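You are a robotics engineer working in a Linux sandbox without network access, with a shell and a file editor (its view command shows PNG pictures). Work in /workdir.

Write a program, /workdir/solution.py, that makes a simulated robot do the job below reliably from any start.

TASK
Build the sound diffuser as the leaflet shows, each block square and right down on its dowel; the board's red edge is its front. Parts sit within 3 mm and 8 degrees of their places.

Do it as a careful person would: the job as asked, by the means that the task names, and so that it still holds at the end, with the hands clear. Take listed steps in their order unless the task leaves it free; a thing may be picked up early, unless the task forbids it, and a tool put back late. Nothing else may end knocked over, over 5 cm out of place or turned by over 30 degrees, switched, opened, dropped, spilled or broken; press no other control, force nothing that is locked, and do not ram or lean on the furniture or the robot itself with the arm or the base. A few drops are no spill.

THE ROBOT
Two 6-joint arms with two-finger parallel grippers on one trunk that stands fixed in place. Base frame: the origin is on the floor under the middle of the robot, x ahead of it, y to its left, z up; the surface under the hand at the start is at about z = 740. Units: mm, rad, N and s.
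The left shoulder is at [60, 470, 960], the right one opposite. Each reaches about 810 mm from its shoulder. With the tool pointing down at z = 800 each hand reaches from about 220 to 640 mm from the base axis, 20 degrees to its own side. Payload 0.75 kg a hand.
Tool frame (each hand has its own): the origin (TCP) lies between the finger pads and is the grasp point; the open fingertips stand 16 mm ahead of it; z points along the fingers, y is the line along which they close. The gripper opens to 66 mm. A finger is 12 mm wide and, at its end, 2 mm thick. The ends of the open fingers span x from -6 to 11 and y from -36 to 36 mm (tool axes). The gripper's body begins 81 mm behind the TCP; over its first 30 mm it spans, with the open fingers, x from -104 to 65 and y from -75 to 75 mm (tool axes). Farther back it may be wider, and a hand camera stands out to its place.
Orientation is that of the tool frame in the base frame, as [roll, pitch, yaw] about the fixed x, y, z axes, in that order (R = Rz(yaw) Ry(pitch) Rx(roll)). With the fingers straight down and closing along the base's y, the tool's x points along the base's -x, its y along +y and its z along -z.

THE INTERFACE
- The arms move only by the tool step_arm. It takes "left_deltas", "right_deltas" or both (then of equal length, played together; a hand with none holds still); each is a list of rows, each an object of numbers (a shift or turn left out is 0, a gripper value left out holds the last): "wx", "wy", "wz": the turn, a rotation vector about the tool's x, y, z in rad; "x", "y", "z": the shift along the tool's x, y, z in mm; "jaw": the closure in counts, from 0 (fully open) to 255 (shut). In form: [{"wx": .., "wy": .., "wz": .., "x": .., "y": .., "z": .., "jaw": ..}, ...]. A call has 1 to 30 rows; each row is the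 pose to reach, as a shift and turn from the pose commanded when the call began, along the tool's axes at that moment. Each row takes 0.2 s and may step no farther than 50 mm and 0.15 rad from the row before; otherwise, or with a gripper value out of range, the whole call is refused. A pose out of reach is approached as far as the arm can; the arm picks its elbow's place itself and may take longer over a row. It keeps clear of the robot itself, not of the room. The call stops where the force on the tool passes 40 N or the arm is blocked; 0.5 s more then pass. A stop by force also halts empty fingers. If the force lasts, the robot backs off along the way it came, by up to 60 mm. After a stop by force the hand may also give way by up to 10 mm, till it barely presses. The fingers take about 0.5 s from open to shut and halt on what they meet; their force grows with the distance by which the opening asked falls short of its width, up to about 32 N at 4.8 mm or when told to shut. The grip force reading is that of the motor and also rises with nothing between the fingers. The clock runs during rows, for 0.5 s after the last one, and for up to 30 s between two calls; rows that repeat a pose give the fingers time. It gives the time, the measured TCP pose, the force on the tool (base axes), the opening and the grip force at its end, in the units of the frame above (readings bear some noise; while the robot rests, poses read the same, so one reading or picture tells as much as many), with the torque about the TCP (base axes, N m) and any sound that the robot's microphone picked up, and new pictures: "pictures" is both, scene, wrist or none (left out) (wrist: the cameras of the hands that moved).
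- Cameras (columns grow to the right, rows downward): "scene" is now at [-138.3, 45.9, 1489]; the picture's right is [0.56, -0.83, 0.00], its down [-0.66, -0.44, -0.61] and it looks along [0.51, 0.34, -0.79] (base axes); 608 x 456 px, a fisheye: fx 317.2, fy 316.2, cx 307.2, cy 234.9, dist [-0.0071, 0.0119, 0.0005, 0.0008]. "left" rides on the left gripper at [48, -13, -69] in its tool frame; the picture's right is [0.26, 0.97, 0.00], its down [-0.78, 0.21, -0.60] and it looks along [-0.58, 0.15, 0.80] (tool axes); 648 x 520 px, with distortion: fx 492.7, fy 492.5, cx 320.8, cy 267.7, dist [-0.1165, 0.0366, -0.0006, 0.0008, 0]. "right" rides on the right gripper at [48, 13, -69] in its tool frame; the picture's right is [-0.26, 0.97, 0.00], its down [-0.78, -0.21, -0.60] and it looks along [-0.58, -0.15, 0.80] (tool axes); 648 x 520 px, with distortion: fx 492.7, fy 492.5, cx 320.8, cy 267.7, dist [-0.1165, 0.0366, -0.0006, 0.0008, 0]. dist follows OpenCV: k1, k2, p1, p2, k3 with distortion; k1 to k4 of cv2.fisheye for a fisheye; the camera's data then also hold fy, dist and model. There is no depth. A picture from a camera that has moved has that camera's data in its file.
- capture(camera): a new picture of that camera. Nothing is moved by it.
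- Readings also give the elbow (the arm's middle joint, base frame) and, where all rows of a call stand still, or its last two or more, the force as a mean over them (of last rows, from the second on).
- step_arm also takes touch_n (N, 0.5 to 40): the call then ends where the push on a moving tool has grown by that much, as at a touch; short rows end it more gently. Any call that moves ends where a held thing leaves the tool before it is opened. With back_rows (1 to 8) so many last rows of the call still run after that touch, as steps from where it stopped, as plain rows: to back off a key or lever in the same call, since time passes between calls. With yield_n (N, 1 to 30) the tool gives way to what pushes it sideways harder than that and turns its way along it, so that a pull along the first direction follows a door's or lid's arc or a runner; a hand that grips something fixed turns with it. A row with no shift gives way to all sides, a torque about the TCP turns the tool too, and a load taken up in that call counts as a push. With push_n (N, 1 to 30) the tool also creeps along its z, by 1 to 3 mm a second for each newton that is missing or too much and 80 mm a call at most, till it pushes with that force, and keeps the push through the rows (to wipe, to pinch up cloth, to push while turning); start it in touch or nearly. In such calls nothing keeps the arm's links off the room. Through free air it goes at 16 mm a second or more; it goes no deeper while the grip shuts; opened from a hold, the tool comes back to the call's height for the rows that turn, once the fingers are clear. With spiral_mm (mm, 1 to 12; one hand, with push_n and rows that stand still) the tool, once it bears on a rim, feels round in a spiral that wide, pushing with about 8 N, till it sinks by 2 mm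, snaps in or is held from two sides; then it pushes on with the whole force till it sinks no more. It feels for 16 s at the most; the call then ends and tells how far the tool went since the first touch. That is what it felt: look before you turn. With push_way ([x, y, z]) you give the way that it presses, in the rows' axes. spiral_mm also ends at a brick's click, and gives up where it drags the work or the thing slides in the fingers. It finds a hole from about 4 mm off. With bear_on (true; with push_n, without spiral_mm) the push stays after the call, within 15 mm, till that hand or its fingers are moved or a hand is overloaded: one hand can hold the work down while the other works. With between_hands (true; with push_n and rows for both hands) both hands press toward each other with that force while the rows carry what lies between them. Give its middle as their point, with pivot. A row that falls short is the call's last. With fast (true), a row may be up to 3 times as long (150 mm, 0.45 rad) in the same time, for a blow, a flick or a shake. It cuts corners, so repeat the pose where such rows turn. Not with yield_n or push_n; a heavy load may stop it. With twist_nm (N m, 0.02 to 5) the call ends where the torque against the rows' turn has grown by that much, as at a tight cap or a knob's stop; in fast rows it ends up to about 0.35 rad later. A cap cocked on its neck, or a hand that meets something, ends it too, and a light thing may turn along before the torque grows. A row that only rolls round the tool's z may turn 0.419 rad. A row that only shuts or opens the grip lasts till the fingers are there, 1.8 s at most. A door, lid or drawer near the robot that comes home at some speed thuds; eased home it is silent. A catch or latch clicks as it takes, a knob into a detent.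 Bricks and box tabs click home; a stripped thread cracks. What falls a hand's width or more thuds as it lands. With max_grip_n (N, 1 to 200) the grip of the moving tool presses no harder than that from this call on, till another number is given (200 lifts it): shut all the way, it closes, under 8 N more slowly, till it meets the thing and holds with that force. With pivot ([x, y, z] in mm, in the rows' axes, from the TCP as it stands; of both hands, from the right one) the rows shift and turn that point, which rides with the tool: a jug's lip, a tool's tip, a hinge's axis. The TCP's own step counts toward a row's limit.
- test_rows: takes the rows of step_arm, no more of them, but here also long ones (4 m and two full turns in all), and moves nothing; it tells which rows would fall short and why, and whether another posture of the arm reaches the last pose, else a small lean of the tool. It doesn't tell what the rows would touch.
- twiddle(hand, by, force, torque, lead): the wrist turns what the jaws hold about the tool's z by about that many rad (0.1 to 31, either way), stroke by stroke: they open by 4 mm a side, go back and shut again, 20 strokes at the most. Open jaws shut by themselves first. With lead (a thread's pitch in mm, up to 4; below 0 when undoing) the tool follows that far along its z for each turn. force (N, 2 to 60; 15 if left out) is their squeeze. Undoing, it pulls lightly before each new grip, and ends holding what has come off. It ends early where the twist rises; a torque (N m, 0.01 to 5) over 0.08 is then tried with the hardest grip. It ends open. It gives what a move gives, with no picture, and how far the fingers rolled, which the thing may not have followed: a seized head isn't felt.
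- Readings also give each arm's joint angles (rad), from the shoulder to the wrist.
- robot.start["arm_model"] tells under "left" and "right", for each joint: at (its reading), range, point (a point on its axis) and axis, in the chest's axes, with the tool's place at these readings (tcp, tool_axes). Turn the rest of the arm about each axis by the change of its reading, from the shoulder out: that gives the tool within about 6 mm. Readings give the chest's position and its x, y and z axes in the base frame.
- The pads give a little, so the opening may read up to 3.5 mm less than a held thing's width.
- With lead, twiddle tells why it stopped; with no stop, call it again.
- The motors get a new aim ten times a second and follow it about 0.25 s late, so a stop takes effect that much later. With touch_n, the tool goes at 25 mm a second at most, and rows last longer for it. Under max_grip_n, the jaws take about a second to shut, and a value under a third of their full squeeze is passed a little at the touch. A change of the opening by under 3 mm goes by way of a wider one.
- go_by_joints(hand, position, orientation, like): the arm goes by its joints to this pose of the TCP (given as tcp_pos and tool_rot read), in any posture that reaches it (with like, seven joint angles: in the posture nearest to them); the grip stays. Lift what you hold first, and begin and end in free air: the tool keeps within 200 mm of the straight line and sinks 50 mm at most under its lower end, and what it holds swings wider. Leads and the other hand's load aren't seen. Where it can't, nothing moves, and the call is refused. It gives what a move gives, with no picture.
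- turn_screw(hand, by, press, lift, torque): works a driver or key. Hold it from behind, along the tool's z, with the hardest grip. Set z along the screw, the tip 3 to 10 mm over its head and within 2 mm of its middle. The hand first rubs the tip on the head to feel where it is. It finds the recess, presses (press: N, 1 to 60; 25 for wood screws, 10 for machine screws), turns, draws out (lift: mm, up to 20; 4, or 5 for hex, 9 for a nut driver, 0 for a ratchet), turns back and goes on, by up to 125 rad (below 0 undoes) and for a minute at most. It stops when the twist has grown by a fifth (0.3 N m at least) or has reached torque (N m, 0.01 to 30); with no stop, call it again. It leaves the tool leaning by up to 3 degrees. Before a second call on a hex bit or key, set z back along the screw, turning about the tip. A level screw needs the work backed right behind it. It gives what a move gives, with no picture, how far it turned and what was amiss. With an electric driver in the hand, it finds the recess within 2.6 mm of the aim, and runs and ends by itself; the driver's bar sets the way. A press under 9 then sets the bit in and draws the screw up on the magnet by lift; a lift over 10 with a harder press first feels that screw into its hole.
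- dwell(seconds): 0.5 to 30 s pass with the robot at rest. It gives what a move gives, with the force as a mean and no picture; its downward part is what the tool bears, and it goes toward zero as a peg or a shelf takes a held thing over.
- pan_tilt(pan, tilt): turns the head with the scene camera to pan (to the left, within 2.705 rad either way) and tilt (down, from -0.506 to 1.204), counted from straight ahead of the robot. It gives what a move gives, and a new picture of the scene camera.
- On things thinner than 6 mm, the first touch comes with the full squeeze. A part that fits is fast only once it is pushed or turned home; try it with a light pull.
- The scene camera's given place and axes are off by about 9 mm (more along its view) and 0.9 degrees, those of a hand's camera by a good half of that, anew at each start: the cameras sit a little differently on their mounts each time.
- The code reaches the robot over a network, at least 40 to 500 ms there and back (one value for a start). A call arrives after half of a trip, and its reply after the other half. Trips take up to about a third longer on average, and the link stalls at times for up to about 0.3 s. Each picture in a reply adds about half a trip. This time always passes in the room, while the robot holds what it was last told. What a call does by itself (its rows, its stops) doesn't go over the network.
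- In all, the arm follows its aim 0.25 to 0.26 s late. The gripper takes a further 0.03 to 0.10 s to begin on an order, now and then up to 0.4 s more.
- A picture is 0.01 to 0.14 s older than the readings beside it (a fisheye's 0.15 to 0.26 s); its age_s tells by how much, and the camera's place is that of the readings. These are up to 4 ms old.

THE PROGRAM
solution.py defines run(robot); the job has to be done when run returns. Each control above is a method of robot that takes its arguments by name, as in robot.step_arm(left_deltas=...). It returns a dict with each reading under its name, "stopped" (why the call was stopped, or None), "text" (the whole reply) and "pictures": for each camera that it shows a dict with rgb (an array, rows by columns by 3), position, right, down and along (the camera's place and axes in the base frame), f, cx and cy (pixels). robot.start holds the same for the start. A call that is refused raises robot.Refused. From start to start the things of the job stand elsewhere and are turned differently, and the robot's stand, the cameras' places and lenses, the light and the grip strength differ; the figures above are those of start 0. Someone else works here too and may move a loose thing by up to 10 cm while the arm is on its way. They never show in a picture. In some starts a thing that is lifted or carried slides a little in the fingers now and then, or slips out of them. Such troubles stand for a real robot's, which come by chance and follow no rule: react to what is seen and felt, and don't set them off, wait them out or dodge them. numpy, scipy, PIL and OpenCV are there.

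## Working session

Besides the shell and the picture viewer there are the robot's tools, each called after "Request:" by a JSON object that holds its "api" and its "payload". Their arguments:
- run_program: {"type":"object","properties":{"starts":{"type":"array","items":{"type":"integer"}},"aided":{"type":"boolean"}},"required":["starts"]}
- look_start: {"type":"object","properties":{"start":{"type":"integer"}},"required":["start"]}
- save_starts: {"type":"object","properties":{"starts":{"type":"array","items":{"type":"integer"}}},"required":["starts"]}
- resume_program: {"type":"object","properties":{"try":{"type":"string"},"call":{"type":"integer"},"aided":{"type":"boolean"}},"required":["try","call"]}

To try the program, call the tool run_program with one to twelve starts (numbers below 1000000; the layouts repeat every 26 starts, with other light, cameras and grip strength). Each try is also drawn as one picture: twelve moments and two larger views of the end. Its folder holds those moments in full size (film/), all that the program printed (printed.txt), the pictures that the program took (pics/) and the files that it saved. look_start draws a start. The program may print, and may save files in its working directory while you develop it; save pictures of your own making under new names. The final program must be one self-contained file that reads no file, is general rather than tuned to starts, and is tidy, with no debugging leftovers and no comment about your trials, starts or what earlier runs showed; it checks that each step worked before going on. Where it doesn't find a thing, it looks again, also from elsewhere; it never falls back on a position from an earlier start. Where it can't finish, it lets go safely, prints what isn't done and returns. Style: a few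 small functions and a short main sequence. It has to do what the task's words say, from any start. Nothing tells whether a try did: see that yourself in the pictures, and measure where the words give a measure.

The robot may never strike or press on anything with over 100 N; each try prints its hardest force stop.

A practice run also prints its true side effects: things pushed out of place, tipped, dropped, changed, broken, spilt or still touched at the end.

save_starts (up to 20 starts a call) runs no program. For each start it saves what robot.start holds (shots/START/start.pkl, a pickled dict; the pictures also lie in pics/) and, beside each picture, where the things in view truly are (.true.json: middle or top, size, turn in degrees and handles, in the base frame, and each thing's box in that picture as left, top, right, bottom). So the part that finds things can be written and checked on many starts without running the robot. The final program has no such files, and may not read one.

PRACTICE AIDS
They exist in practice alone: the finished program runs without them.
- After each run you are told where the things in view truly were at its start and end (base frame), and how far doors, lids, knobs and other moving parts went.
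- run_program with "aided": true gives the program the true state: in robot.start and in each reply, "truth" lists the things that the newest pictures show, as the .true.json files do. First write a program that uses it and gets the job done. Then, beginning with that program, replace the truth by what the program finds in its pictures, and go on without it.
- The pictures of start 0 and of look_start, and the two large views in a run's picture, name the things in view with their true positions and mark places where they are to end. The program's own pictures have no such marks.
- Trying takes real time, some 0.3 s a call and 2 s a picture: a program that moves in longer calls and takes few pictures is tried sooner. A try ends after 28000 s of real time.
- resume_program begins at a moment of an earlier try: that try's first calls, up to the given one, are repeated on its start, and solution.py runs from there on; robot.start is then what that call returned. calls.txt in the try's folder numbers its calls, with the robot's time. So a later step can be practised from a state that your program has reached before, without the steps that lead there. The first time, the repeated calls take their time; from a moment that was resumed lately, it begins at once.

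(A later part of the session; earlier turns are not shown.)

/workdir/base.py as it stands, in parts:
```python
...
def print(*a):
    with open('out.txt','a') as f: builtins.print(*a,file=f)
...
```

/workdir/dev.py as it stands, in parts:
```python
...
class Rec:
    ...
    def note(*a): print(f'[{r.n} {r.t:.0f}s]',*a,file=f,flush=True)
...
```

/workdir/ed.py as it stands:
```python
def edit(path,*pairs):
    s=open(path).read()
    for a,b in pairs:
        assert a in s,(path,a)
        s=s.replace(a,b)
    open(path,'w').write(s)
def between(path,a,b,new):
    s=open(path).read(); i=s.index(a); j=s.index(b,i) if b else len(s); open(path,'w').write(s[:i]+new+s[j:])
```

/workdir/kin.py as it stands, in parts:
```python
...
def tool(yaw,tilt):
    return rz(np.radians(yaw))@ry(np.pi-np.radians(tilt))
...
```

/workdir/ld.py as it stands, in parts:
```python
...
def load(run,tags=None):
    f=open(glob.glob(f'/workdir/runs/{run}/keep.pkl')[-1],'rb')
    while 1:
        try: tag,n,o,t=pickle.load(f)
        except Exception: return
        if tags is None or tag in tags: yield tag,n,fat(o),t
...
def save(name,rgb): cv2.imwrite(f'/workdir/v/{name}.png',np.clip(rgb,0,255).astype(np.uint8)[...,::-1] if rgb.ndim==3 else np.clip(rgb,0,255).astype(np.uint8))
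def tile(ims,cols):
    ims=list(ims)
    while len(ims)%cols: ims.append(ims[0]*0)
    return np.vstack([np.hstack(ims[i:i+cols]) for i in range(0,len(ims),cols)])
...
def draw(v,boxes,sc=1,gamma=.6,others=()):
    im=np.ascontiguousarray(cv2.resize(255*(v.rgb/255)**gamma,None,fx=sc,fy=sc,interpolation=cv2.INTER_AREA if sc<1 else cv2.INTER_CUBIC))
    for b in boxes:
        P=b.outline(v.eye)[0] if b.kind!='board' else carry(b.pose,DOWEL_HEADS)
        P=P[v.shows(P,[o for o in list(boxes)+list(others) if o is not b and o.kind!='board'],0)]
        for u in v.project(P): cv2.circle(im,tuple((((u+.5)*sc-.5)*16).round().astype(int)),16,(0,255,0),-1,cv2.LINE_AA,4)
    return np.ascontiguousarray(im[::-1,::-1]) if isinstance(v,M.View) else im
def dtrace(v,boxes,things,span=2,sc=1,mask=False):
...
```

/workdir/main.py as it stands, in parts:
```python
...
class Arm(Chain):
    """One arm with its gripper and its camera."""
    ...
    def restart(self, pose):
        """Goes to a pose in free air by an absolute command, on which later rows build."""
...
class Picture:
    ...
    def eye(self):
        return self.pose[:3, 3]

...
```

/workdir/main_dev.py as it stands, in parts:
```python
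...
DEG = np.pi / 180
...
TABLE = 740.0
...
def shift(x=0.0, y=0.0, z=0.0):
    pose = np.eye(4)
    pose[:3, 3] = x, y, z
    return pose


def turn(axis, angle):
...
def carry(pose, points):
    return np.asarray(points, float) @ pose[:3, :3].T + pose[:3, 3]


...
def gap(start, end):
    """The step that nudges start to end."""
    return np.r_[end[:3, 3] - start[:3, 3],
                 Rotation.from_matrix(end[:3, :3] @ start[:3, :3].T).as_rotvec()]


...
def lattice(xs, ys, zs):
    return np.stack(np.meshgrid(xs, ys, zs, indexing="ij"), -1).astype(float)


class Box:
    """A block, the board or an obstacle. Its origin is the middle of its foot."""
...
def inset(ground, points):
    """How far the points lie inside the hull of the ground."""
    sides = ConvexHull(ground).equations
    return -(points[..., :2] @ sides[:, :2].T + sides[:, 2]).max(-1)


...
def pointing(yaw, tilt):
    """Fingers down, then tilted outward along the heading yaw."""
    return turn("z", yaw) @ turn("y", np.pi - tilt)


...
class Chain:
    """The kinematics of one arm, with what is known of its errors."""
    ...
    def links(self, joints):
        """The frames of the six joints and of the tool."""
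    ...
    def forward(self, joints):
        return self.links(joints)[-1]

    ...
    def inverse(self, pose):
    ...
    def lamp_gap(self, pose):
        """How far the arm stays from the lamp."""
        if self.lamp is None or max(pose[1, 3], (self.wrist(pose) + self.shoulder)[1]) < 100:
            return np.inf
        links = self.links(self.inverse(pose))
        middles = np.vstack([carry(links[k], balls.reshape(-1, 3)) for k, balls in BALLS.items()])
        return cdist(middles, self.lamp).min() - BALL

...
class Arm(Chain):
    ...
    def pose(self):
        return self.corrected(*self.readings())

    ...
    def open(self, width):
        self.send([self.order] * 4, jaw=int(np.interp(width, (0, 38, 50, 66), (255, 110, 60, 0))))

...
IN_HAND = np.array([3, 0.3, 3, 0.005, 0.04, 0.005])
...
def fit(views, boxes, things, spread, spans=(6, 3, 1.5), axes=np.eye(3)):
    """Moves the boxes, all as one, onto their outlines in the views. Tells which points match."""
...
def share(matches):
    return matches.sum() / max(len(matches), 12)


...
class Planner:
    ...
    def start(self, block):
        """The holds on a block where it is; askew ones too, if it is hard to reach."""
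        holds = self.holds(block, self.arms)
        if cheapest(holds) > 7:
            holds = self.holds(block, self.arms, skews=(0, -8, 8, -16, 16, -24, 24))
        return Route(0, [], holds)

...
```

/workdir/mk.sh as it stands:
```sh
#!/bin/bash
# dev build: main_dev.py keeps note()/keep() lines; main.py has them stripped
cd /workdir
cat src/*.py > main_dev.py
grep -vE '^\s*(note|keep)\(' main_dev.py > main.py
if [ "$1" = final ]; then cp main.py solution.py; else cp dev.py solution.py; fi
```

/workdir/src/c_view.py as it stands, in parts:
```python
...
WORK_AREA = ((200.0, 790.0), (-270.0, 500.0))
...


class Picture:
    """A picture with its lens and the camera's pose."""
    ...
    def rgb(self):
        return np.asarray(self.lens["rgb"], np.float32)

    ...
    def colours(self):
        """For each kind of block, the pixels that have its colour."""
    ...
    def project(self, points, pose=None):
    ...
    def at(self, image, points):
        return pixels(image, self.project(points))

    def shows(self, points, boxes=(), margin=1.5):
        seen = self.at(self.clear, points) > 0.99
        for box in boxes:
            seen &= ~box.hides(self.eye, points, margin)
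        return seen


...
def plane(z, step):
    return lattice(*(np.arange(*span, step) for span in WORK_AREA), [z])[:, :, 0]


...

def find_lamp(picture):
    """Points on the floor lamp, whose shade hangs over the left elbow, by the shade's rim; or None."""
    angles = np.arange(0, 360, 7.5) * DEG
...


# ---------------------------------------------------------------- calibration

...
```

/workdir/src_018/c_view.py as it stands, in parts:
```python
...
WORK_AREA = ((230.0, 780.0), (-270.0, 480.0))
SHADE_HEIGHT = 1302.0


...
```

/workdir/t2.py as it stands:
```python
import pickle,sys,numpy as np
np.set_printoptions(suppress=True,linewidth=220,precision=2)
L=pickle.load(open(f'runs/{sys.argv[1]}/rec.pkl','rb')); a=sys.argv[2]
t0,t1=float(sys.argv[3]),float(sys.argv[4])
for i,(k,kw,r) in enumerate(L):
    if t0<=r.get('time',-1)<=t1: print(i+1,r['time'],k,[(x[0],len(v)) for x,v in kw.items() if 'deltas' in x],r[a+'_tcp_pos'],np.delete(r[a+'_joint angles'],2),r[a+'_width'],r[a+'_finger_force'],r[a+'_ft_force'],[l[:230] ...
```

View /workdir/v/a.png

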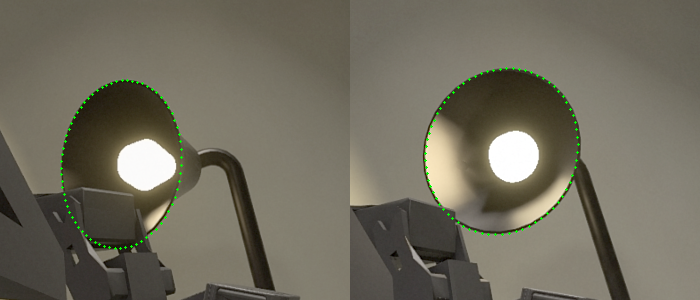

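```bash
cd /workdir
cat > t1.py <<'EOF'
from ed import *
between('src/c_view.py','def find_lamp','# ---------------------------------------------------------------- calib','''def find_lamp(picture):
    """Points on the floor lamp, whose shade hangs over the left elbow, by the shade's rim; or None."""
    angles = np.arange(0, 360, 7.5) * DEG
    rings = [carry(turn("y", -7.5 * DEG), np.c_[0 * angles + depth, radius * np.cos(angles), radius * np.sin(angles)])
             for depth, radius in SHADE]
    middle, yaw = np.array([300.0, 410.0, SHADE_HEIGHT]), 45 * DEG
    for step, count, blur in ((6, 20, picture.lens["f"] / 200), (1.5, 9, 1.2)):
        slope = np.sqrt(ndimage.gaussian_gradient_magnitude(np.log(picture.rgb[..., 2] + 10), blur))
        ticks, tries = np.arange(-count, count + 1) * step, []
        places = middle + lattice(ticks, ticks, ticks[abs(ticks) < 40]).reshape(-1, 1, 3)
        for way in yaw + np.arange(-4, 5) * step * DEG:
            scores = picture.at(slope, places + carry(turn("z", way), rings[0])).mean(1)
            tries.append((scores.max(), places[scores.argmax(), 0], way))
        score, middle, yaw = max(tries, key=operator.itemgetter(0))
    note("lamp", middle, round(yaw / DEG, 1), round(score, 2))
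    pole = lattice([150], [-50], np.arange(-500, 20, 20)).reshape(-1, 3)
    lamp = carry(shift(*middle[:2], SHADE_HEIGHT) @ turn("z", yaw), np.vstack(rings + [pole]))
    return lamp if score > 0.25 else None


''')
edit('src/c_view.py',('SHADE_HEIGHT = 1302.0\n','''# The lamp's shade: the height of its mouth, and its radius at several depths.
SHADE_HEIGHT, SHADE = 1301.0, ((0, 84), (25, 67), (50, 52), (85, 40), (116, 25))
'''))
EOF
python3 t1.py; ./mk.sh; cat lamps.py; cat > t4.py <<'EOF'
from ld import *
import time
got=[]; M.note=lambda *a: got.append(a[1:])
LP={}
for s in range(26):
    if s==23: continue
    st=pickle.load(open(f'shots/{s}/start.pkl','rb')); P=Picture(st['pictures']['scene']); t=time.time(); LP[s]=find_lamp(P); out=[*got[-1],'vis',P.shows(LP[s][:48]).sum() if LP[s] is not None else None]
    for d in sorted(glob.glob('runs/01[89]*')):
        if int(d.split('start')[1])%26==s:
            o=next(load(d[5:],('scene',)))[2]; find_lamp(o); out+=['|',*got[-1]]
            v,l0=next(load(d[5:],('lamp',)))[2]; LP[s]=find_lamp(v); out+=['|',*got[-1]]
    print(s,*out,flush=True)
pickle.dump(LP,open('lamps2.pkl','wb'))
EOF
python3 t4.py
```

```text
from ld import *
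LP={}
for s in range(26):
    if s==23: continue
    g=glob.glob(f'runs/008_start{s}')
    N=[];M.note=lambda *a:N.append(a)
    S=next(load(g[0][5:],('scene',)))[2] if g else Picture(pickle.load(open(f'shots/{s}/start.pkl','rb'))['pictures']['scene'])
    L=find_lamp(S); ok=N[0][2]>.38 or g
    LP[s]=L if ok else LP[0]-LP[0][:48].mean(0)+[layout(s)[0].middle[0]-245,405,1302]
    print(s,N[0][1][:2],bool(ok),end='; ')
pickle.dump(LP,open('lamps.pkl','wb'))
0 [ 397.5  468.5 1271. ] 63.0 0.42 vis 39 | [ 330.   416.  1293.5] 36.0 0.56 | [ 316.5  458.  1331. ] 45.0 0.48
1 [ 361.5  474.5 1293.5] 16.5 0.33 vis 40 | [ 309.   396.5 1308.5] 40.5 0.51 | [ 319.5  459.5 1334. ] 46.5 0.45
2 [ 276.   441.5 1278.5] 49.5 0.4 vis 48 | [ 241.5  410.  1304. ] 36.0 0.47 | [ 250.5  408.5 1301. ] 39.0 0.5
3 [ 252.   296.  1251.5] 16.5 0.12 vis None | [ 264.   432.5 1299.5] 37.5 0.55 | [ 255.   411.5 1299.5] 39.0 0.51
4 [ 328.5  335.  1259. ] 19.5 0.24 vis None | [ 304.5  414.5 1310. ] 40.5 0.5 | [ 301.5  411.5 1301. ] 39.0 0.49
5 [ 429.   425.  1320.5] 64.5 0.26 vis 48
6 [ 283.5  441.5 1259. ] 66.0 0.32 vis 22
7 [ 289.5  399.5 1317.5] 40.5 0.52 vis 48
8 [ 322.5  288.5 1275.5] 15.0 0.21 vis None
9 [ 256.5  432.5 1302.5] 37.5 0.53 vis 48
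10 [ 328.5  398.  1289. ] 42.0 0.46 vis 41
11 [ 286.5  413.  1308.5] 37.5 0.46 vis 48 | [ 309.   416.  1305.5] 40.5 0.44 | [ 306.  410. 1301.] 39.0 0.58
12 [ 193.5  507.5 1256. ] 22.5 0.19 vis None | [ 325.5  369.5 1298. ] 57.0 0.51 | [ 328.5  384.5 1305.5] 54.0 0.62
13 [ 300.   417.5 1293.5] 36.0 0.48 vis 48
14 [ 270.   459.5 1302.5] 37.5 0.54 vis 41
15 [ 304.5  485.  1262. ] 16.5 0.38 vis 28 | [ 256.5  416.  1289. ] 37.5 0.54 | [ 258.  449. 1328.] 43.5 0.48
16 [ 265.5  302.  1253. ] 21.0 0.24 vis None | [ 258.   410.  1311.5] 37.5 0.55 | [ 253.5  423.5 1308.5] 40.5 0.48
17 [ 274.5  417.5 1280. ] 39.0 0.44 vis 48
18 [ 328.5  419.  1289. ] 42.0 0.46 vis 48
19 [ 298.5  411.5 1311.5] 36.0 0.42 vis 48 | [ 301.5  425.  1313. ] 40.5 0.5 | [ 318.   462.5 1334. ] 45.0 0.45
20 [ 351.  371. 1298.] 40.5 0.28 vis 39
21 [ 309.   420.5 1313. ] 36.0 0.54 vis 48
22 [ 247.5  417.5 1301. ] 37.5 0.53 vis 48 | [ 268.5  417.5 1302.5] 37.5 0.55 | [ 256.5  408.5 1298. ] 39.0 0.52
24 [ 342.   321.5 1257.5] 67.5 0.23 vis None | [ 306.   414.5 1307. ] 36.0 0.57 | [ 297.   410.  1305.5] 39.0 0.49
25 [ 339.  431. 1280.] 48.0 0.49 vis 48 | [ 301.5  419.  1292. ] 36.0 0.57 | [ 309.  458. 1331.] 46.5 0.46
```

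```bash
cd /workdir && cat > t4.py <<'EOF'
from ld import *
L0=pickle.load(open('lamps2.pkl','rb'))[11]; LP=pickle.load(open('lamps.pkl','rb'))
true={0:304,1:303,2:251,3:253,4:302,11:306,12:310,15:250,16:251,19:305,22:257,24:296,25:297}
for s in range(26):
    if s==23: continue
    st=pickle.load(open(f'shots/{s}/start.pkl','rb')); arm=Chain('left'); x=true.get(s,LP[s][:48,0].mean()); arm.lamp=L0+[x-306,0,0]
    q=np.delete(st['left_joint angles'],2); rest=arm.inverse(shift(220,280,1000)@pointing(-.6,0))
    print(s,round(x),st['left_tcp_pos'],q[:3],st['left_elbow'],st['right_tcp_pos'],np.array([arm.lamp_gap(arm.forward(k)) for k in np.linspace(q,rest,7)]).round().astype(int))
for d in sorted(glob.glob('runs/01[89]*')):
    L=pickle.load(open(d+'/rec.pkl','rb')); print(d[-3:],L[0][2]['time'],L[0][2]['left_ft_force'],end='; ')
EOF
python3 t4.py; ls runs/018_start116/film runs/018_start116/pics | head -24
```

```text
0 304 [350.4, 228.2, 1058.3] [0.69 0.07 1.49] [122.2, 418.0, 1254.9] [340.4, -96.3, 1016.8] [ 59  69  78  88  98 104 110]
1 303 [399.1, 255.7, 1011.3] [0.56 0.16 1.53] [149.0, 414.0, 1246.9] [347.3, -68.8, 1012.3] [ 24  43  58  73  88 100 109]
2 251 [350.2, 280.6, 1081.8] [ 0.58 -0.03  1.53] [102.0, 441.9, 1261.8] [279.0, -80.3, 1087.8] [-8  7 21 35 51 62 68]
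3 253 [354.6, 279.6, 1059.2] [ 0.57 -0.02  1.6 ] [104.0, 441.1, 1261.0] [347.4, -66.1, 973.3] [-2 10 25 38 52 63 70]
4 302 [360.5, 211.9, 997.6] [0.71 0.15 1.59] [137.9, 402.8, 1248.0] [282.7, -63.6, 1033.8] [ 64  72  83  93  99 103 108]
5 242 [368.9, 309.9, 990.1] [ 0.48 -0.01  1.81] [112.0, 443.0, 1259.9] [349.9, -52.4, 982.9] [-13  -5  13  27  42  54  61]
6 254 [357.0, 218.3, 1016.5] [0.7  0.11 1.57] [130.9, 409.9, 1250.9] [340.5, -95.9, 1026.7] [28 35 44 55 63 66 71]
7 299 [364.6, 207.1, 1052.5] [0.71 0.15 1.4 ] [139.0, 402.0, 1247.0] [345.0, -78.4, 990.1] [ 56  69  79  87  96 100 106]
8 285 [358.8, 215.0, 1037.1] [0.7  0.12 1.5 ] [133.0, 408.0, 1251.1] [284.2, -59.3, 1072.1] [46 58 69 78 85 90 95]
9 257 [371.1, 191.5, 1026.4] [0.73 0.21 1.41] [149.8, 390.1, 1240.9] [338.5, -104.3, 1013.4] [36 41 46 57 66 69 73]
10 314 [410.9, 291.3, 1016.7] [0.47 0.13 1.55] [146.9, 426.1, 1249.9] [283.1, -62.2, 1052.0] [ 10  27  47  67  88 106 118]
11 306 [334.8, 250.6, 1000.4] [ 0.67 -0.    1.77] [105.9, 432.7, 1260.0] [350.4, -47.3, 989.5] [ 65  75  84  93 100 105 111]
12 310 [394.2, 238.9, 977.3] [0.61 0.19 1.6 ] [156.1, 404.1, 1242.9] [350.2, -52.9, 985.3] [ 46  57  73  87  99 107 114]
13 300 [362.4, 318.5, 984.3] [ 0.46 -0.03  1.86] [104.8, 447.9, 1262.1] [342.1, -90.3, 977.4] [ 16  31  48  65  82  96 106]
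14 270 [310.7, 280.0, 1053.0] [ 0.65 -0.14  1.75] [73.1, 459.9, 1265.0] [351.2, -44.9, 1005.8] [27 38 49 61 72 78 83]
15 250 [357.0, 272.0, 1042.7] [0.59 0.   1.62] [110.0, 436.2, 1259.9] [341.2, -91.4, 990.5] [ 1 15 26 40 52 62 68]
16 251 [334.0, 252.2, 979.3] [0.67 0.01 1.83] [109.0, 431.0, 1258.8] [350.7, -50.8, 1034.4] [26 34 43 52 59 64 68]
17 264 [359.3, 275.3, 1076.1] [0.58 0.   1.52] [110.1, 437.9, 1260.1] [343.2, -85.1, 999.6] [-1 15 29 44 60 71 78]
18 318 [441.8, 304.0, 998.6] [0.41 0.21 1.5 ] [171.1, 422.1, 1240.8] [350.2, -49.3, 972.9] [ -5  20  40  63  85 107 121]
19 305 [312.6, 167.3, 1054.1] [0.88 0.13 1.43] [121.9, 396.1, 1250.2] [343.4, -87.4, 1031.2] [105 107 106 107 107 108 110]
20 285 [350.6, 228.8, 1067.8] [0.69 0.07 1.46] [121.9, 419.0, 1255.0] [342.9, -88.4, 990.4] [46 55 64 74 84 89 95]
21 311 [384.7, 330.9, 994.3] [0.4  0.01 1.78] [118.0, 445.0, 1259.0] [284.5, -55.4, 1058.9] [  1  20  40  61  83 103 115]
22 257 [344.2, 236.5, 1023.1] [0.69 0.04 1.64] [116.9, 424.1, 1256.9] [280.5, -72.2, 1075.0] [26 37 49 57 65 69 73]
24 296 [313.2, 277.0, 1080.1] [ 0.65 -0.13  1.65] [76.0, 457.9, 1265.1] [286.2, -44.9, 1053.3] [ 38  51  63  76  89  97 103]
25 297 [348.2, 231.0, 1075.5] [0.69 0.06 1.45] [119.0, 420.9, 1256.2] [349.5, -55.5, 988.6] [ 52  62  72  82  92  98 104]
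104 1.6 [3.6, -3.0, 2.1]; 105 1.7 [3.6, -3.5, 1.0]; 106 1.1 [2.1, -3.3, 0.8]; 107 1.6 [4.2, -3.3, 1.0]; 108 1.4 [3.2, -3.5, 1.0]; 116 1.5 [3.3, -3.4, 2.3]; 115 1.2 [2.6, -4.0, 2.6]; 119 1.4 [3.0, -3.1, 0.4]; 120 1.2 [3.6, -4.3, 1.5]; 123 1.6 [4.7, -4.6, 2.1]; 126 1.4 [2.4, -3.4, 0.3]; 128 1.4 [3.3, -3.3, 2.2]; 129 1.4 [4.3, -4.0, 2.1]; runs/018_start116/film:
00_0s.png
01_48s.png
02_134s.png
03_208s.png
04_324s.png
05_532s.png
06_829s.png
07_1022s.png
08_1263s.png
09_1555s.png
10_2129s.png
11_2412s.png

runs/018_start116/pics:
000_left.json
000_left.png
000_right.json
000_right.png
000_scene.json
000_scene.png
003_scene.json
003_scene.png
007_right.json
```

```bash
cd /workdir && python3 rep.py 019_start119 019_start123 019_start126 | sed -E 's/REPLY step_arm \[.{20}//g; s/\[[0-9]+ [0-9]+s\] TROUBLE it found no way there; nothing moved//g; s/ [0-9]+s\]/]/g'; grep -B4 "out of reach" runs/019_start119/out.txt | cut -c1-150
```

```text
019_start119 C6(@175 hover0.0 [180] TROUBLE a cream block is not where it was [282] TROUBLE a place is out of reach [411] STOCK 15 0 []) C12 C0 C6(@493 seated0.0 [509] DROP [210.2, -276.9, 1004.1] [637] STOCK 12 2 []) cl6 C6(@654 seated0.0 [669] DROP [210.5, -277.6, 1002.2] [778] TROUBLE a place is out of reach [906] STOCK 12 2 []) cl6 C6(@923 [938] DROP [294.1, 39.1, 832.2] [1042] TROUBLE a place is out of reach [1171] STOCK 13 2 []) C6 tl18 cl42(@1247 seated0.0 [1261] DROP [211.0, -278.7, 1003.7] [1388] STOCK 11 3 []) cl42 C12(@1406 [1419] DROP [328.8, -19.7, 786.0] [1523] TROUBLE a place is out of reach [1651] STOCK 12 3 []) C6 or12 O0 or18 O0 tl30(@1842 [1848] TROUBLE a block has been moved [1972] STOCK 9 6 []) tl30 ol18(@2015 [2021] TROUBLE a block has been moved [2154] STOCK 9 6 []) ol18 O0(@2193 load0.82 slide2[ -6   0 -10]) T6(@2232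 load0.76 board0.73 seated0.0 slide2[-28  -6 -28] slide3[28  6 28] slide4[-28  -6 -28] slide5[29  6 28] slide6[-28  -6 -28] settle12 bmove3 bmove5 [2295] TROUBLE a teal block does not go down [2418] STOCK 7 7 []) tl22(@2422 slide0[28  6 28]) T6(@2436 [2451] DROP [209.9, -277.8, 1002.6] [2527] TROUBLE the left arm stopped: no reach    ) tl6 [2533] real 4209 cpu 434
019_start123 C18(@175 slide1[2 5 0]) C0(@213 sway5) C0 C24(@288 [301] DROP [406.0, -74.4, 786.7] [434] STOCK 12 3 []) C24(@439 slide0[2 4 1]) O12(@477 down[-0.49, -1.01, 3.78] [493] DROP [565.1, 222.3, 908.9] [624] STOCK 11 4 [('orange', array([564., 270., 759.]), array([ 0.07, -1.  , -0.  ]))]) or6(@632 load0.79 slide3[-2  0 -2]) O12 ol6 O42(@740 [743] TROUBLE the left arm stopped: no reach [874] STOCK 10 5 [('orange', array([343.,  55., 759.]), array([0.83, 0.56, 0.  ]))]) ol6 O42(@914 [917] TROUBLE the left arm stopped: no reach [1050] STOCK 10 5 [('orange', array([343.,  55., 759.]), array([ 0.83,  0.56, -0.  ]))]) ol6(@1058 seated0.0 [1073] DROP [222.8, -287.2, 1000.2] [1203] STOCK 9 5 []) ol7(@1207 slide0[-2  5 -6] [1207] TROUBLE a orange block has shifted too far in the fingers [1279] TROUBLE the left arm stopped: no reach  ) ol12 [1283] real 2396 cpu 312
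019_start126 C36(@173 sway3) C0(@213 sway5) C0(@252 slide0[-1 -3  0] sway5) tl18 cl24 C0(@358 [372] DROP [219.9, -276.0, 997.7] [448] TROUBLE the left arm stopped: no reach     ) cl0 [455] real 1068 cpu 85
[171 405s] MOVE cream left [(array([302.,   3., 753.]), 6, 2.6, 60.0), (array([519.,  69., 770.]), 6, 3.3, 52.0)] True
[175 445s]   pre 1.0 [0.04 0.22 0.  ]
[180 457s]   hover 0.0 [-0.  0.  0.  0.] 75
[180 457s] TROUBLE a cream block is not where it was
[282 732s] TROUBLE a place is out of reach
--
[661 1698s]   down [-0.68 -0.94  2.27]
[666 1703s]   load 1.0 37.2 [-0.37 -1.23  0.2 ] 1
[669 1703s] DROP [210.5, -277.6, 1002.2]
[669 1703s] TROUBLE the right arm stopped: practice drop
[778 1994s] TROUBLE a place is out of reach
--
[930 2407s]   down [ 0.16 -0.33  1.15]
[934 2411s]   load 1.0 37.2 [0.41 0.93 0.35] 1
[938 2415s] DROP [294.1, 39.1, 832.2]
[938 2415s] TROUBLE the left arm stopped: practice drop
[1042 2696s] TROUBLE a place is out of reach
--
[1414 3679s]   settle [-0.26  0.2  -0.11] [-0.17  0.   -0.05]
[1415 3680s]   down [-0.5  -0.37 -0.12]
[1419 3682s] DROP [328.8, -19.7, 786.0]
[1419 3682s] TROUBLE the left arm stopped: practice drop
[1523 3960s] TROUBLE a place is out of reach
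```

```bash
cd /workdir; python3 t2.py 019_start123 left 0 99999 | grep -B1 "out of reach" | head -3 | cut -c1-330; cp t2.py calls.py; cat > t4.py <<'EOF'
from ld import *
ims=[]
for run,ns in (('019_start119',(1848,2021)),('019_start115',(1442,1665)),('019_start128',(367,))):
    for tag,n,o,t in load(run,('state','hover','board','pre')):
        if tag=='state': ground=o[5]; continue
        if n not in ns: continue
        v,parts=(o[0][0],o[1]) if tag=='board' else (o[0],o[2])
        grid = plane(TABLE, 3)
        bare = v.shows(grid, parts, 4) & (inset(ground, grid) > 0) & (norm(grid - v.eye, axis=2) < 420)
        covered = sum(v.at(mask, grid) for mask in v.colours.values()) > 0
        hit=ndimage.binary_erosion(bare&covered,np.ones((6,6))); print(run,n,tag,hit.sum(),grid[hit].mean(0))
        im=np.ascontiguousarray(draw(v,parts,.6)[::-1,::-1])
        for u in v.project(grid[hit]): cv2.circle(im,tuple((u*.6).astype(int).tolist()),1,(255,0,0),-1)
        ims.append(im[::-1,::-1])
save('a',tile(ims,3))
EOF
python3 t4.py
```

```text
736 1928.2 step_arm [('r', 17)] [351.3, 51.8, 938.5] [0.82 0.87 0.69 0.39 1.91 0.66] 60.0 0.1 [3.0, -2.0, 0.6] []
737 1934.9 step_arm [('l', 30)] [321.7, 37.4, 841.8] [ 1.31  0.86  1.19 -0.79  1.48 -1.  ] 60.0 0.0 [-1.5, 1.3, 1.0] ["left hand out of reach, approached as far as the arm can: row 30 (row 30: the arm would meet the robot's body; short by 13.0 mm and 0.0 rad)"]
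--
019_start119 1848 hover 6 [571.5 326.  740. ]
019_start119 2021 hover 7 [572.43 328.29 740.  ]
019_start115 1442 hover 1 [599. 336. 740.]
019_start115 1665 hover 1 [599. 336. 740.]
019_start128 367 hover 73 [ 528.81 -121.89  740.  ]
```

View /workdir/v/a.png

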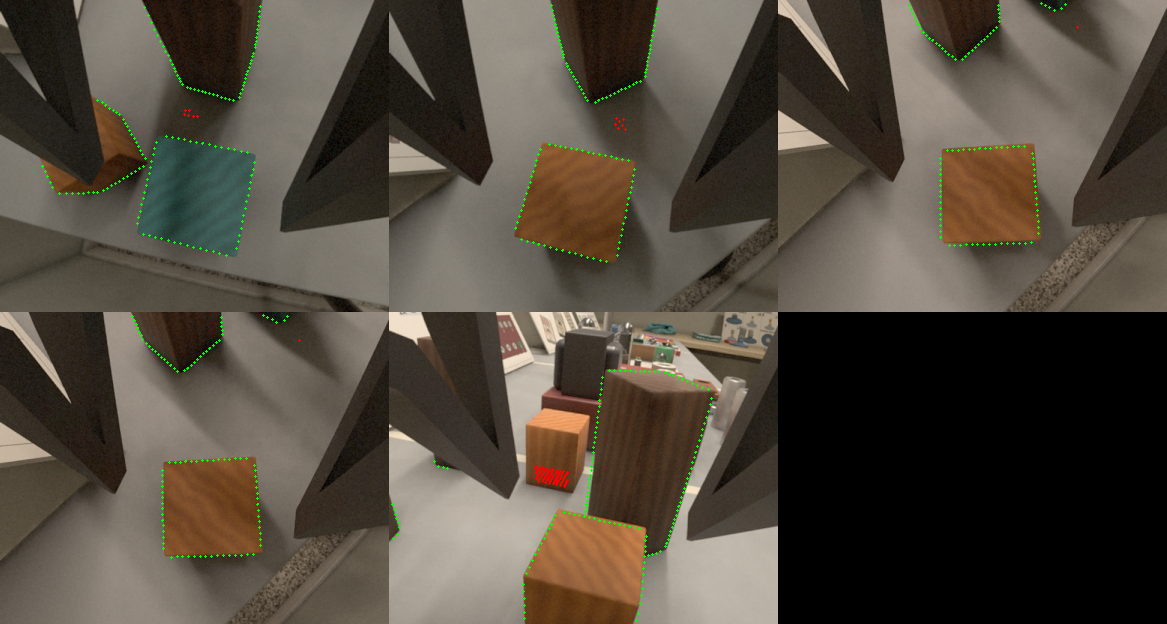

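```bash
cd /workdir && cat >> t4.py <<'EOF'
EOF
sed -i 's/; print(run,n,tag,hit.sum(),grid\[hit\].mean(0))/; L=np.log(v.at(cv2.GaussianBlur(v.rgb,(0,0),1.2),grid[hit])\/v.grey+.02).mean(0); print(run,n,L[0]-L[1],L[1]-L[2],np.exp(L[1]))/' t4.py; python3 t4.py; cat > t3.py <<'EOF'
from ld import *
R=[]
for d in sorted(glob.glob('runs/01[789]*')):
    for k,kw,r in pickle.load(open(d+'/rec.pkl','rb')):
        for a in ('left','right'):
            if a+'_deltas' in kw:
                c=Chain(a); L=c.links(np.delete(r[a+'_joint angles'],2)); P=np.linspace(L[2][:3,3],L[4][:3,3],20)
                R.append((norm(P[:,:2],axis=1).min().round(),norm(P[-1,:2]).round(),P[-1,2].round(),a,'body' in r['text']))
for x in sorted(R)[:12]: print(*x)
print(); [print(*x) for x in sorted(R,key=lambda x:x[1])[:6]]
for d in sorted(glob.glob('runs/01[89]*')):
    out=[]
    for tag,n,(v,b),t in load(d[5:],('load',)):
        tr=min(t['things'] if isinstance(t,dict) else t,key=lambda x:norm(np.array(x['centre'])-b.middle)); tilt=np.arccos(min(1,b.pose[2,2]))/DEG; e=b.middle-tr['centre']
        if abs(tilt-tr['tilt'])>2.5 or abs(e[2])>2.2: out.append(f"{n}{b.kind[0]} tilt{tilt:.0f}/{tr['tilt']} dz{e[2]:.1f}")
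    print(d[5:],out)
EOF
python3 t3.py
```

```text
019_start119 1848 0.13819957 0.35998857 0.20346051
019_start119 2021 0.11681163 0.23511994 0.2718076
019_start115 1442 0.06769931 0.26121354 0.3003662
019_start115 1665 0.118644595 0.28050756 0.25320792
019_start128 367 0.6474204 0.7923356 0.3271794
92.0 116.0 1092.0 right False
154.0 189.0 1110.0 right False
161.0 161.0 1050.0 left False
166.0 208.0 1094.0 right False
167.0 167.0 1129.0 right False
172.0 172.0 1087.0 left False
176.0 199.0 1149.0 right False
176.0 221.0 913.0 left False
176.0 221.0 914.0 left False
176.0 221.0 920.0 left False
176.0 221.0 927.0 left False
176.0 221.0 929.0 left False

92.0 116.0 1092.0 right False
161.0 161.0 1050.0 left False
167.0 167.0 1129.0 right False
172.0 172.0 1087.0 left False
179.0 179.0 1089.0 left False
154.0 189.0 1110.0 right False
018_start104 []
018_start105 ['417c tilt11/0 dz-1.0', '420c tilt8/1 dz2.1', '428c tilt1/7 dz-0.5']
018_start106 []
018_start107 []
018_start108 ['325c tilt13/0 dz-1.3', '328c tilt8/0 dz1.3', '336c tilt0/8 dz-1.1']
018_start116 []
019_start115 ['972o tilt29/2 dz8.5']
019_start119 ['2221o tilt10/0 dz0.1', '2262t tilt28/0 dz5.1', '2276t tilt28/0 dz5.1', '2294t tilt29/0 dz5.2']
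019_start120 []
019_start123 ['1207o tilt84/97 dz0.7']
019_start126 []
019_start128 []
019_start129 []
```

```bash
cd /workdir && cat > t3.py <<'EOF'
from ld import *
D=pickle.load(open('col.pkl','rb'))
for k in ('creamT','creamS','table'): print(k,np.exp(np.percentile(D[k][:,1],[.1,1,5,10,25,50,90])))
ims=[]
for run,ns in (('018_start105',(417,)),('018_start108',(325,)),('019_start119',(2221,2262,2276)),('019_start123',(1207,))):
    for tag,n,(v,b),t in load(run,('load',)):
        if n in ns:
            v.clear=v.frame; tool=v.pose@inv(v.arm.mount); b0=Box(b.kind,tool@v.load.pose); s=share(fit([v],[b0],[],IN_HAND,(6,3,1.5,1),tool[:3,:3])); print(run,n,s,gap(v.load.pose,inv(tool)@b0.pose)[::2]/[1,1,DEG])
            ims.append(dtrace(v,[b0],[],1,.6))
save('a',tile(ims,3))
EOF
python3 t3.py
```

```text
creamT [0.29 0.33 0.46 0.56 0.93 1.57 2.2 ]
creamS [0.14 0.18 0.26 0.32 0.44 0.58 1.02]
table [0.31 0.51 0.85 0.97 1.16 1.39 1.74]
018_start105 417 0.7157894736842105 [ 0.05 -0.03  0.1 ]
018_start108 325 0.7032967032967034 [ 0.03 -0.09 -0.2 ]
019_start119 2221 0.73 [ 0.11 -0.08  0.15]
019_start119 2262 0.7411764705882353 [0.03 0.01 0.03]
019_start119 2276 0.75 [ 0.2 -0.   0.2]
019_start123 1207 1.0 [-1.86  5.   -5.81]
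```

View /workdir/v/a.png

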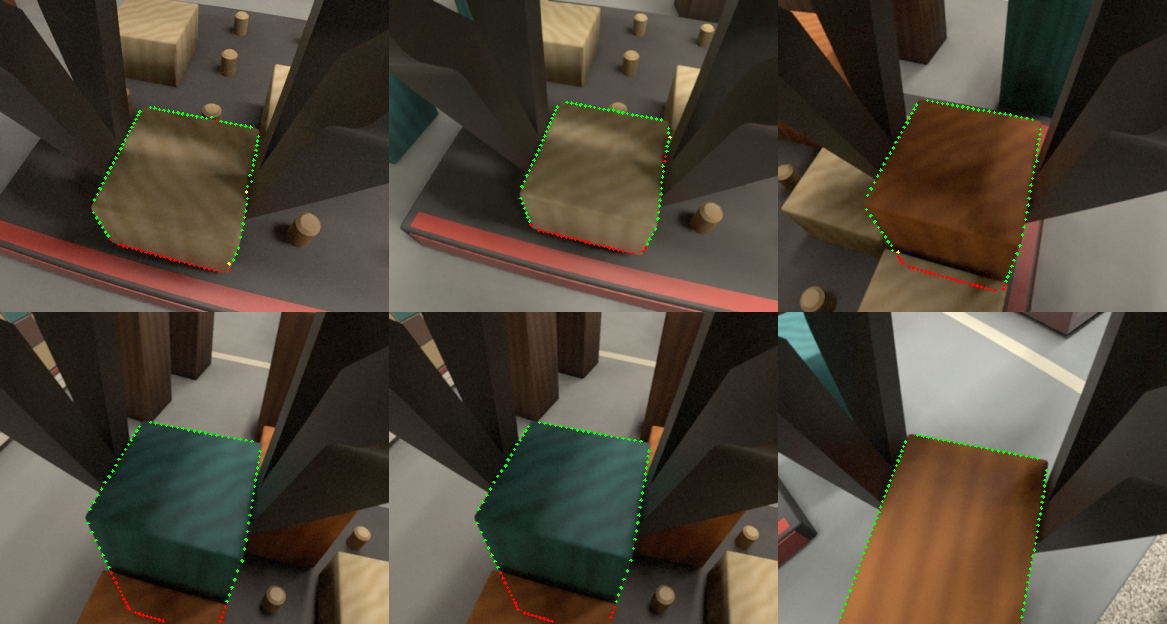

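```bash
cd /workdir
cat > solution.py <<'EOF'
import sys; sys.path.insert(0,'/workdir')
import re,numpy as np, main as M
from main import *
def run(robot):
    A=[Arm(robot,'left'),Arm(robot,'right')]
    for a in A: a.restart(a.rest)
    f=open('out.txt','w')
    for a,y in ((A[0],0),(A[0],150),(A[0],260),(A[1],-50)):
        for x in (40,80,110,140,170,200,230,260):
          o=[]
          for yaw in (0,90,180):
            P=[shift(x,y,z)@pointing(a.sign*yaw*DEG,0) for z in range(1020,730,-10)]; back=inv(a.forward(a.order))
            rows=[dict(zip(("x","y","z","wx","wy","wz"),gap(np.eye(4),back@p).tolist())) for p in P]
            t=robot.test_rows(**{a.name+'_deltas':rows})['text']; print(a.name,y,x,yaw,t,file=f)
EOF
```

```text
(no output)
```

Request:
{"api": "run_program", "payload": {"starts": [123], "aided": true}}

```text
start 123: the program ran to its end; ended at 20 s after 98 calls; force stops 0; side effects: none; picture: runs/020_start123/film.png
truly, at the start (base frame, mm): dowelled board middle [500.0, 132.0, 755.0], turned -89.0 degrees; short cream block middle [342.0, 276.0, 752.0], turned -44.0 degrees; short cream block middle [337.0, 0.0, 752.0], turned -103.0 degrees; short cream block middle [411.0, -79.0, 752.0], turned -109.0 degrees; short cream block middle [409.0, 316.0, 752.0], turned -68.0 degrees; teal block middle [369.0, 149.0, 777.0], turned -11.0 degrees; teal block middle [446.0, -9.0, 777.0], turned -99.0 degrees; orange block middle [478.0, -76.0, 765.0], turned -81.0 degrees; teal block middle [479.0, 279.0, 777.0], turned -75.0 degrees; teal block middle [636.0, 271.0, 777.0], turned -71.0 degrees; tall brown block middle [545.0, -15.0, 790.0], turned -108.0 degrees; orange block middle [568.0, -78.0, 765.0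], turned -94.0 degrees; orange block middle [562.0, 281.0, 765.0], turned -88.0 degrees; tall brown block middle [649.0, 204.0, 790.0], turned -121.0 degrees; tall brown block middle [645.0, 14.0, 790.0], turned -101.0 degrees; tall brown block middle [634.0, -81.0, 790.0], turned -59.0 degrees
truly, at the end (base frame, mm): dowelled board middle [500.0, 132.0, 755.0], turned -89.0 degrees; short cream block middle [342.0, 276.0, 752.0], turned -44.0 degrees; short cream block middle [337.0, 0.0, 752.0], turned -103.0 degrees; short cream block middle [411.0, -79.0, 752.0], turned -109.0 degrees; short cream block middle [409.0, 316.0, 752.0], turned -68.0 degrees; teal block middle [369.0, 149.0, 777.0], turned -11.0 degrees; teal block middle [446.0, -9.0, 777.0], turned -99.0 degrees; orange block middle [478.0, -76.0, 765.0], turned -81.0 degrees; teal block middle [479.0, 279.0, 777.0], turned -75.0 degrees; teal block middle [636.0, 271.0, 777.0], turned -71.0 degrees; tall brown block middle [545.0, -15.0, 790.0], turned -108.0 degrees; orange block middle [568.0, -78.0, 765.0], turned -94.0 degrees; orange block middle [562.0, 281.0, 765.0], turned -88.0 degrees; tall brown block middle [649.0, 204.0, 790.0], turned -121.0 degrees; tall brown block middle [645.0, 14.0, 790.0], turned -101.0 degrees; tall brown block middle [634.0, -81.0, 790.0], turned -59.0 degrees
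```

```bash
cd /workdir && grep -E "^(left|right)" runs/020_start123/out.txt | head -3 | cut -c1-500; wc runs/020_start123/out.txt
```

```text
left 0 40 0 left hand would fall short: row 19, 20, 21, 22, 23, 24, 25, 26, 27, 28, 29 (row 19: the arm would meet the robot's body; short by 12.0 mm and 0.0 rad; no clear posture reaches the last pose from here)
left 0 40 90 left hand would fall short: row 19, 20, 21, 22, 23, 24, 25, 26, 27, 28, 29 (row 19: the arm would meet the robot's body; short by 12.0 mm and 0.0 rad; no clear posture reaches the last pose from here)
left 0 40 180 left hand would fall short: row 18, 19, 20, 21, 22, 23, 24, 25, 26, 27, 28, 29 (row 18: the arm would meet the robot's body; short by 4.0 mm and 0.0 rad; no clear posture reaches the last pose from here)
   96  4008 18896 runs/020_start123/out.txt
```

```bash
cd /workdir && ./mk.sh; python3 - <<'EOF'
import re,collections
D=collections.defaultdict(list)
for l in open('runs/020_start123/out.txt'):
    a,y,x,yaw=l.split()[:4]; m=re.search(r'\(row (\d+): (.*?); short by ([\d.]+)',l)
    D[a,y,yaw].append(f"{x}:"+(f"{1030-10*int(m[1])+float(m[3]):.0f}{'' if 'body' in m[2] else '('+m[2][:9]+')'}" if m else 'ok'))
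for k in sorted(D): print(k,*D[k])
EOF
```

```text
('left', '0', '0') 40:852 80:852 110:854 140:854 170:854 200:796 230:766 260:ok
('left', '0', '180') 40:854 80:854 110:854 140:854 170:854 200:795 230:ok 260:ok
('left', '0', '90') 40:852 80:852 110:854 140:852 170:852 200:852 230:812 260:ok
('left', '150', '0') 40:853 80:853 110:853 140:853 170:853 200:795 230:766 260:ok
('left', '150', '180') 40:854 80:854 110:854 140:854 170:854 200:795 230:ok 260:ok
('left', '150', '90') 40:852 80:854 110:852 140:854 170:852 200:854 230:812 260:ok
('left', '260', '0') 40:853 80:853 110:853 140:853 170:853 200:795 230:766 260:ok
('left', '260', '180') 40:854 80:854 110:854 140:854 170:854 200:795 230:ok 260:ok
('left', '260', '90') 40:852 80:852 110:852 140:852 170:854 200:852 230:812 260:ok
('right', '-50', '0') 40:854 80:854 110:854 140:853 170:854 200:795 230:767 260:ok
('right', '-50', '180') 40:854 80:854 110:854 140:854 170:854 200:795 230:ok 260:ok
('right', '-50', '90') 40:852 80:852 110:852 140:852 170:852 200:852 230:812 260:ok
```

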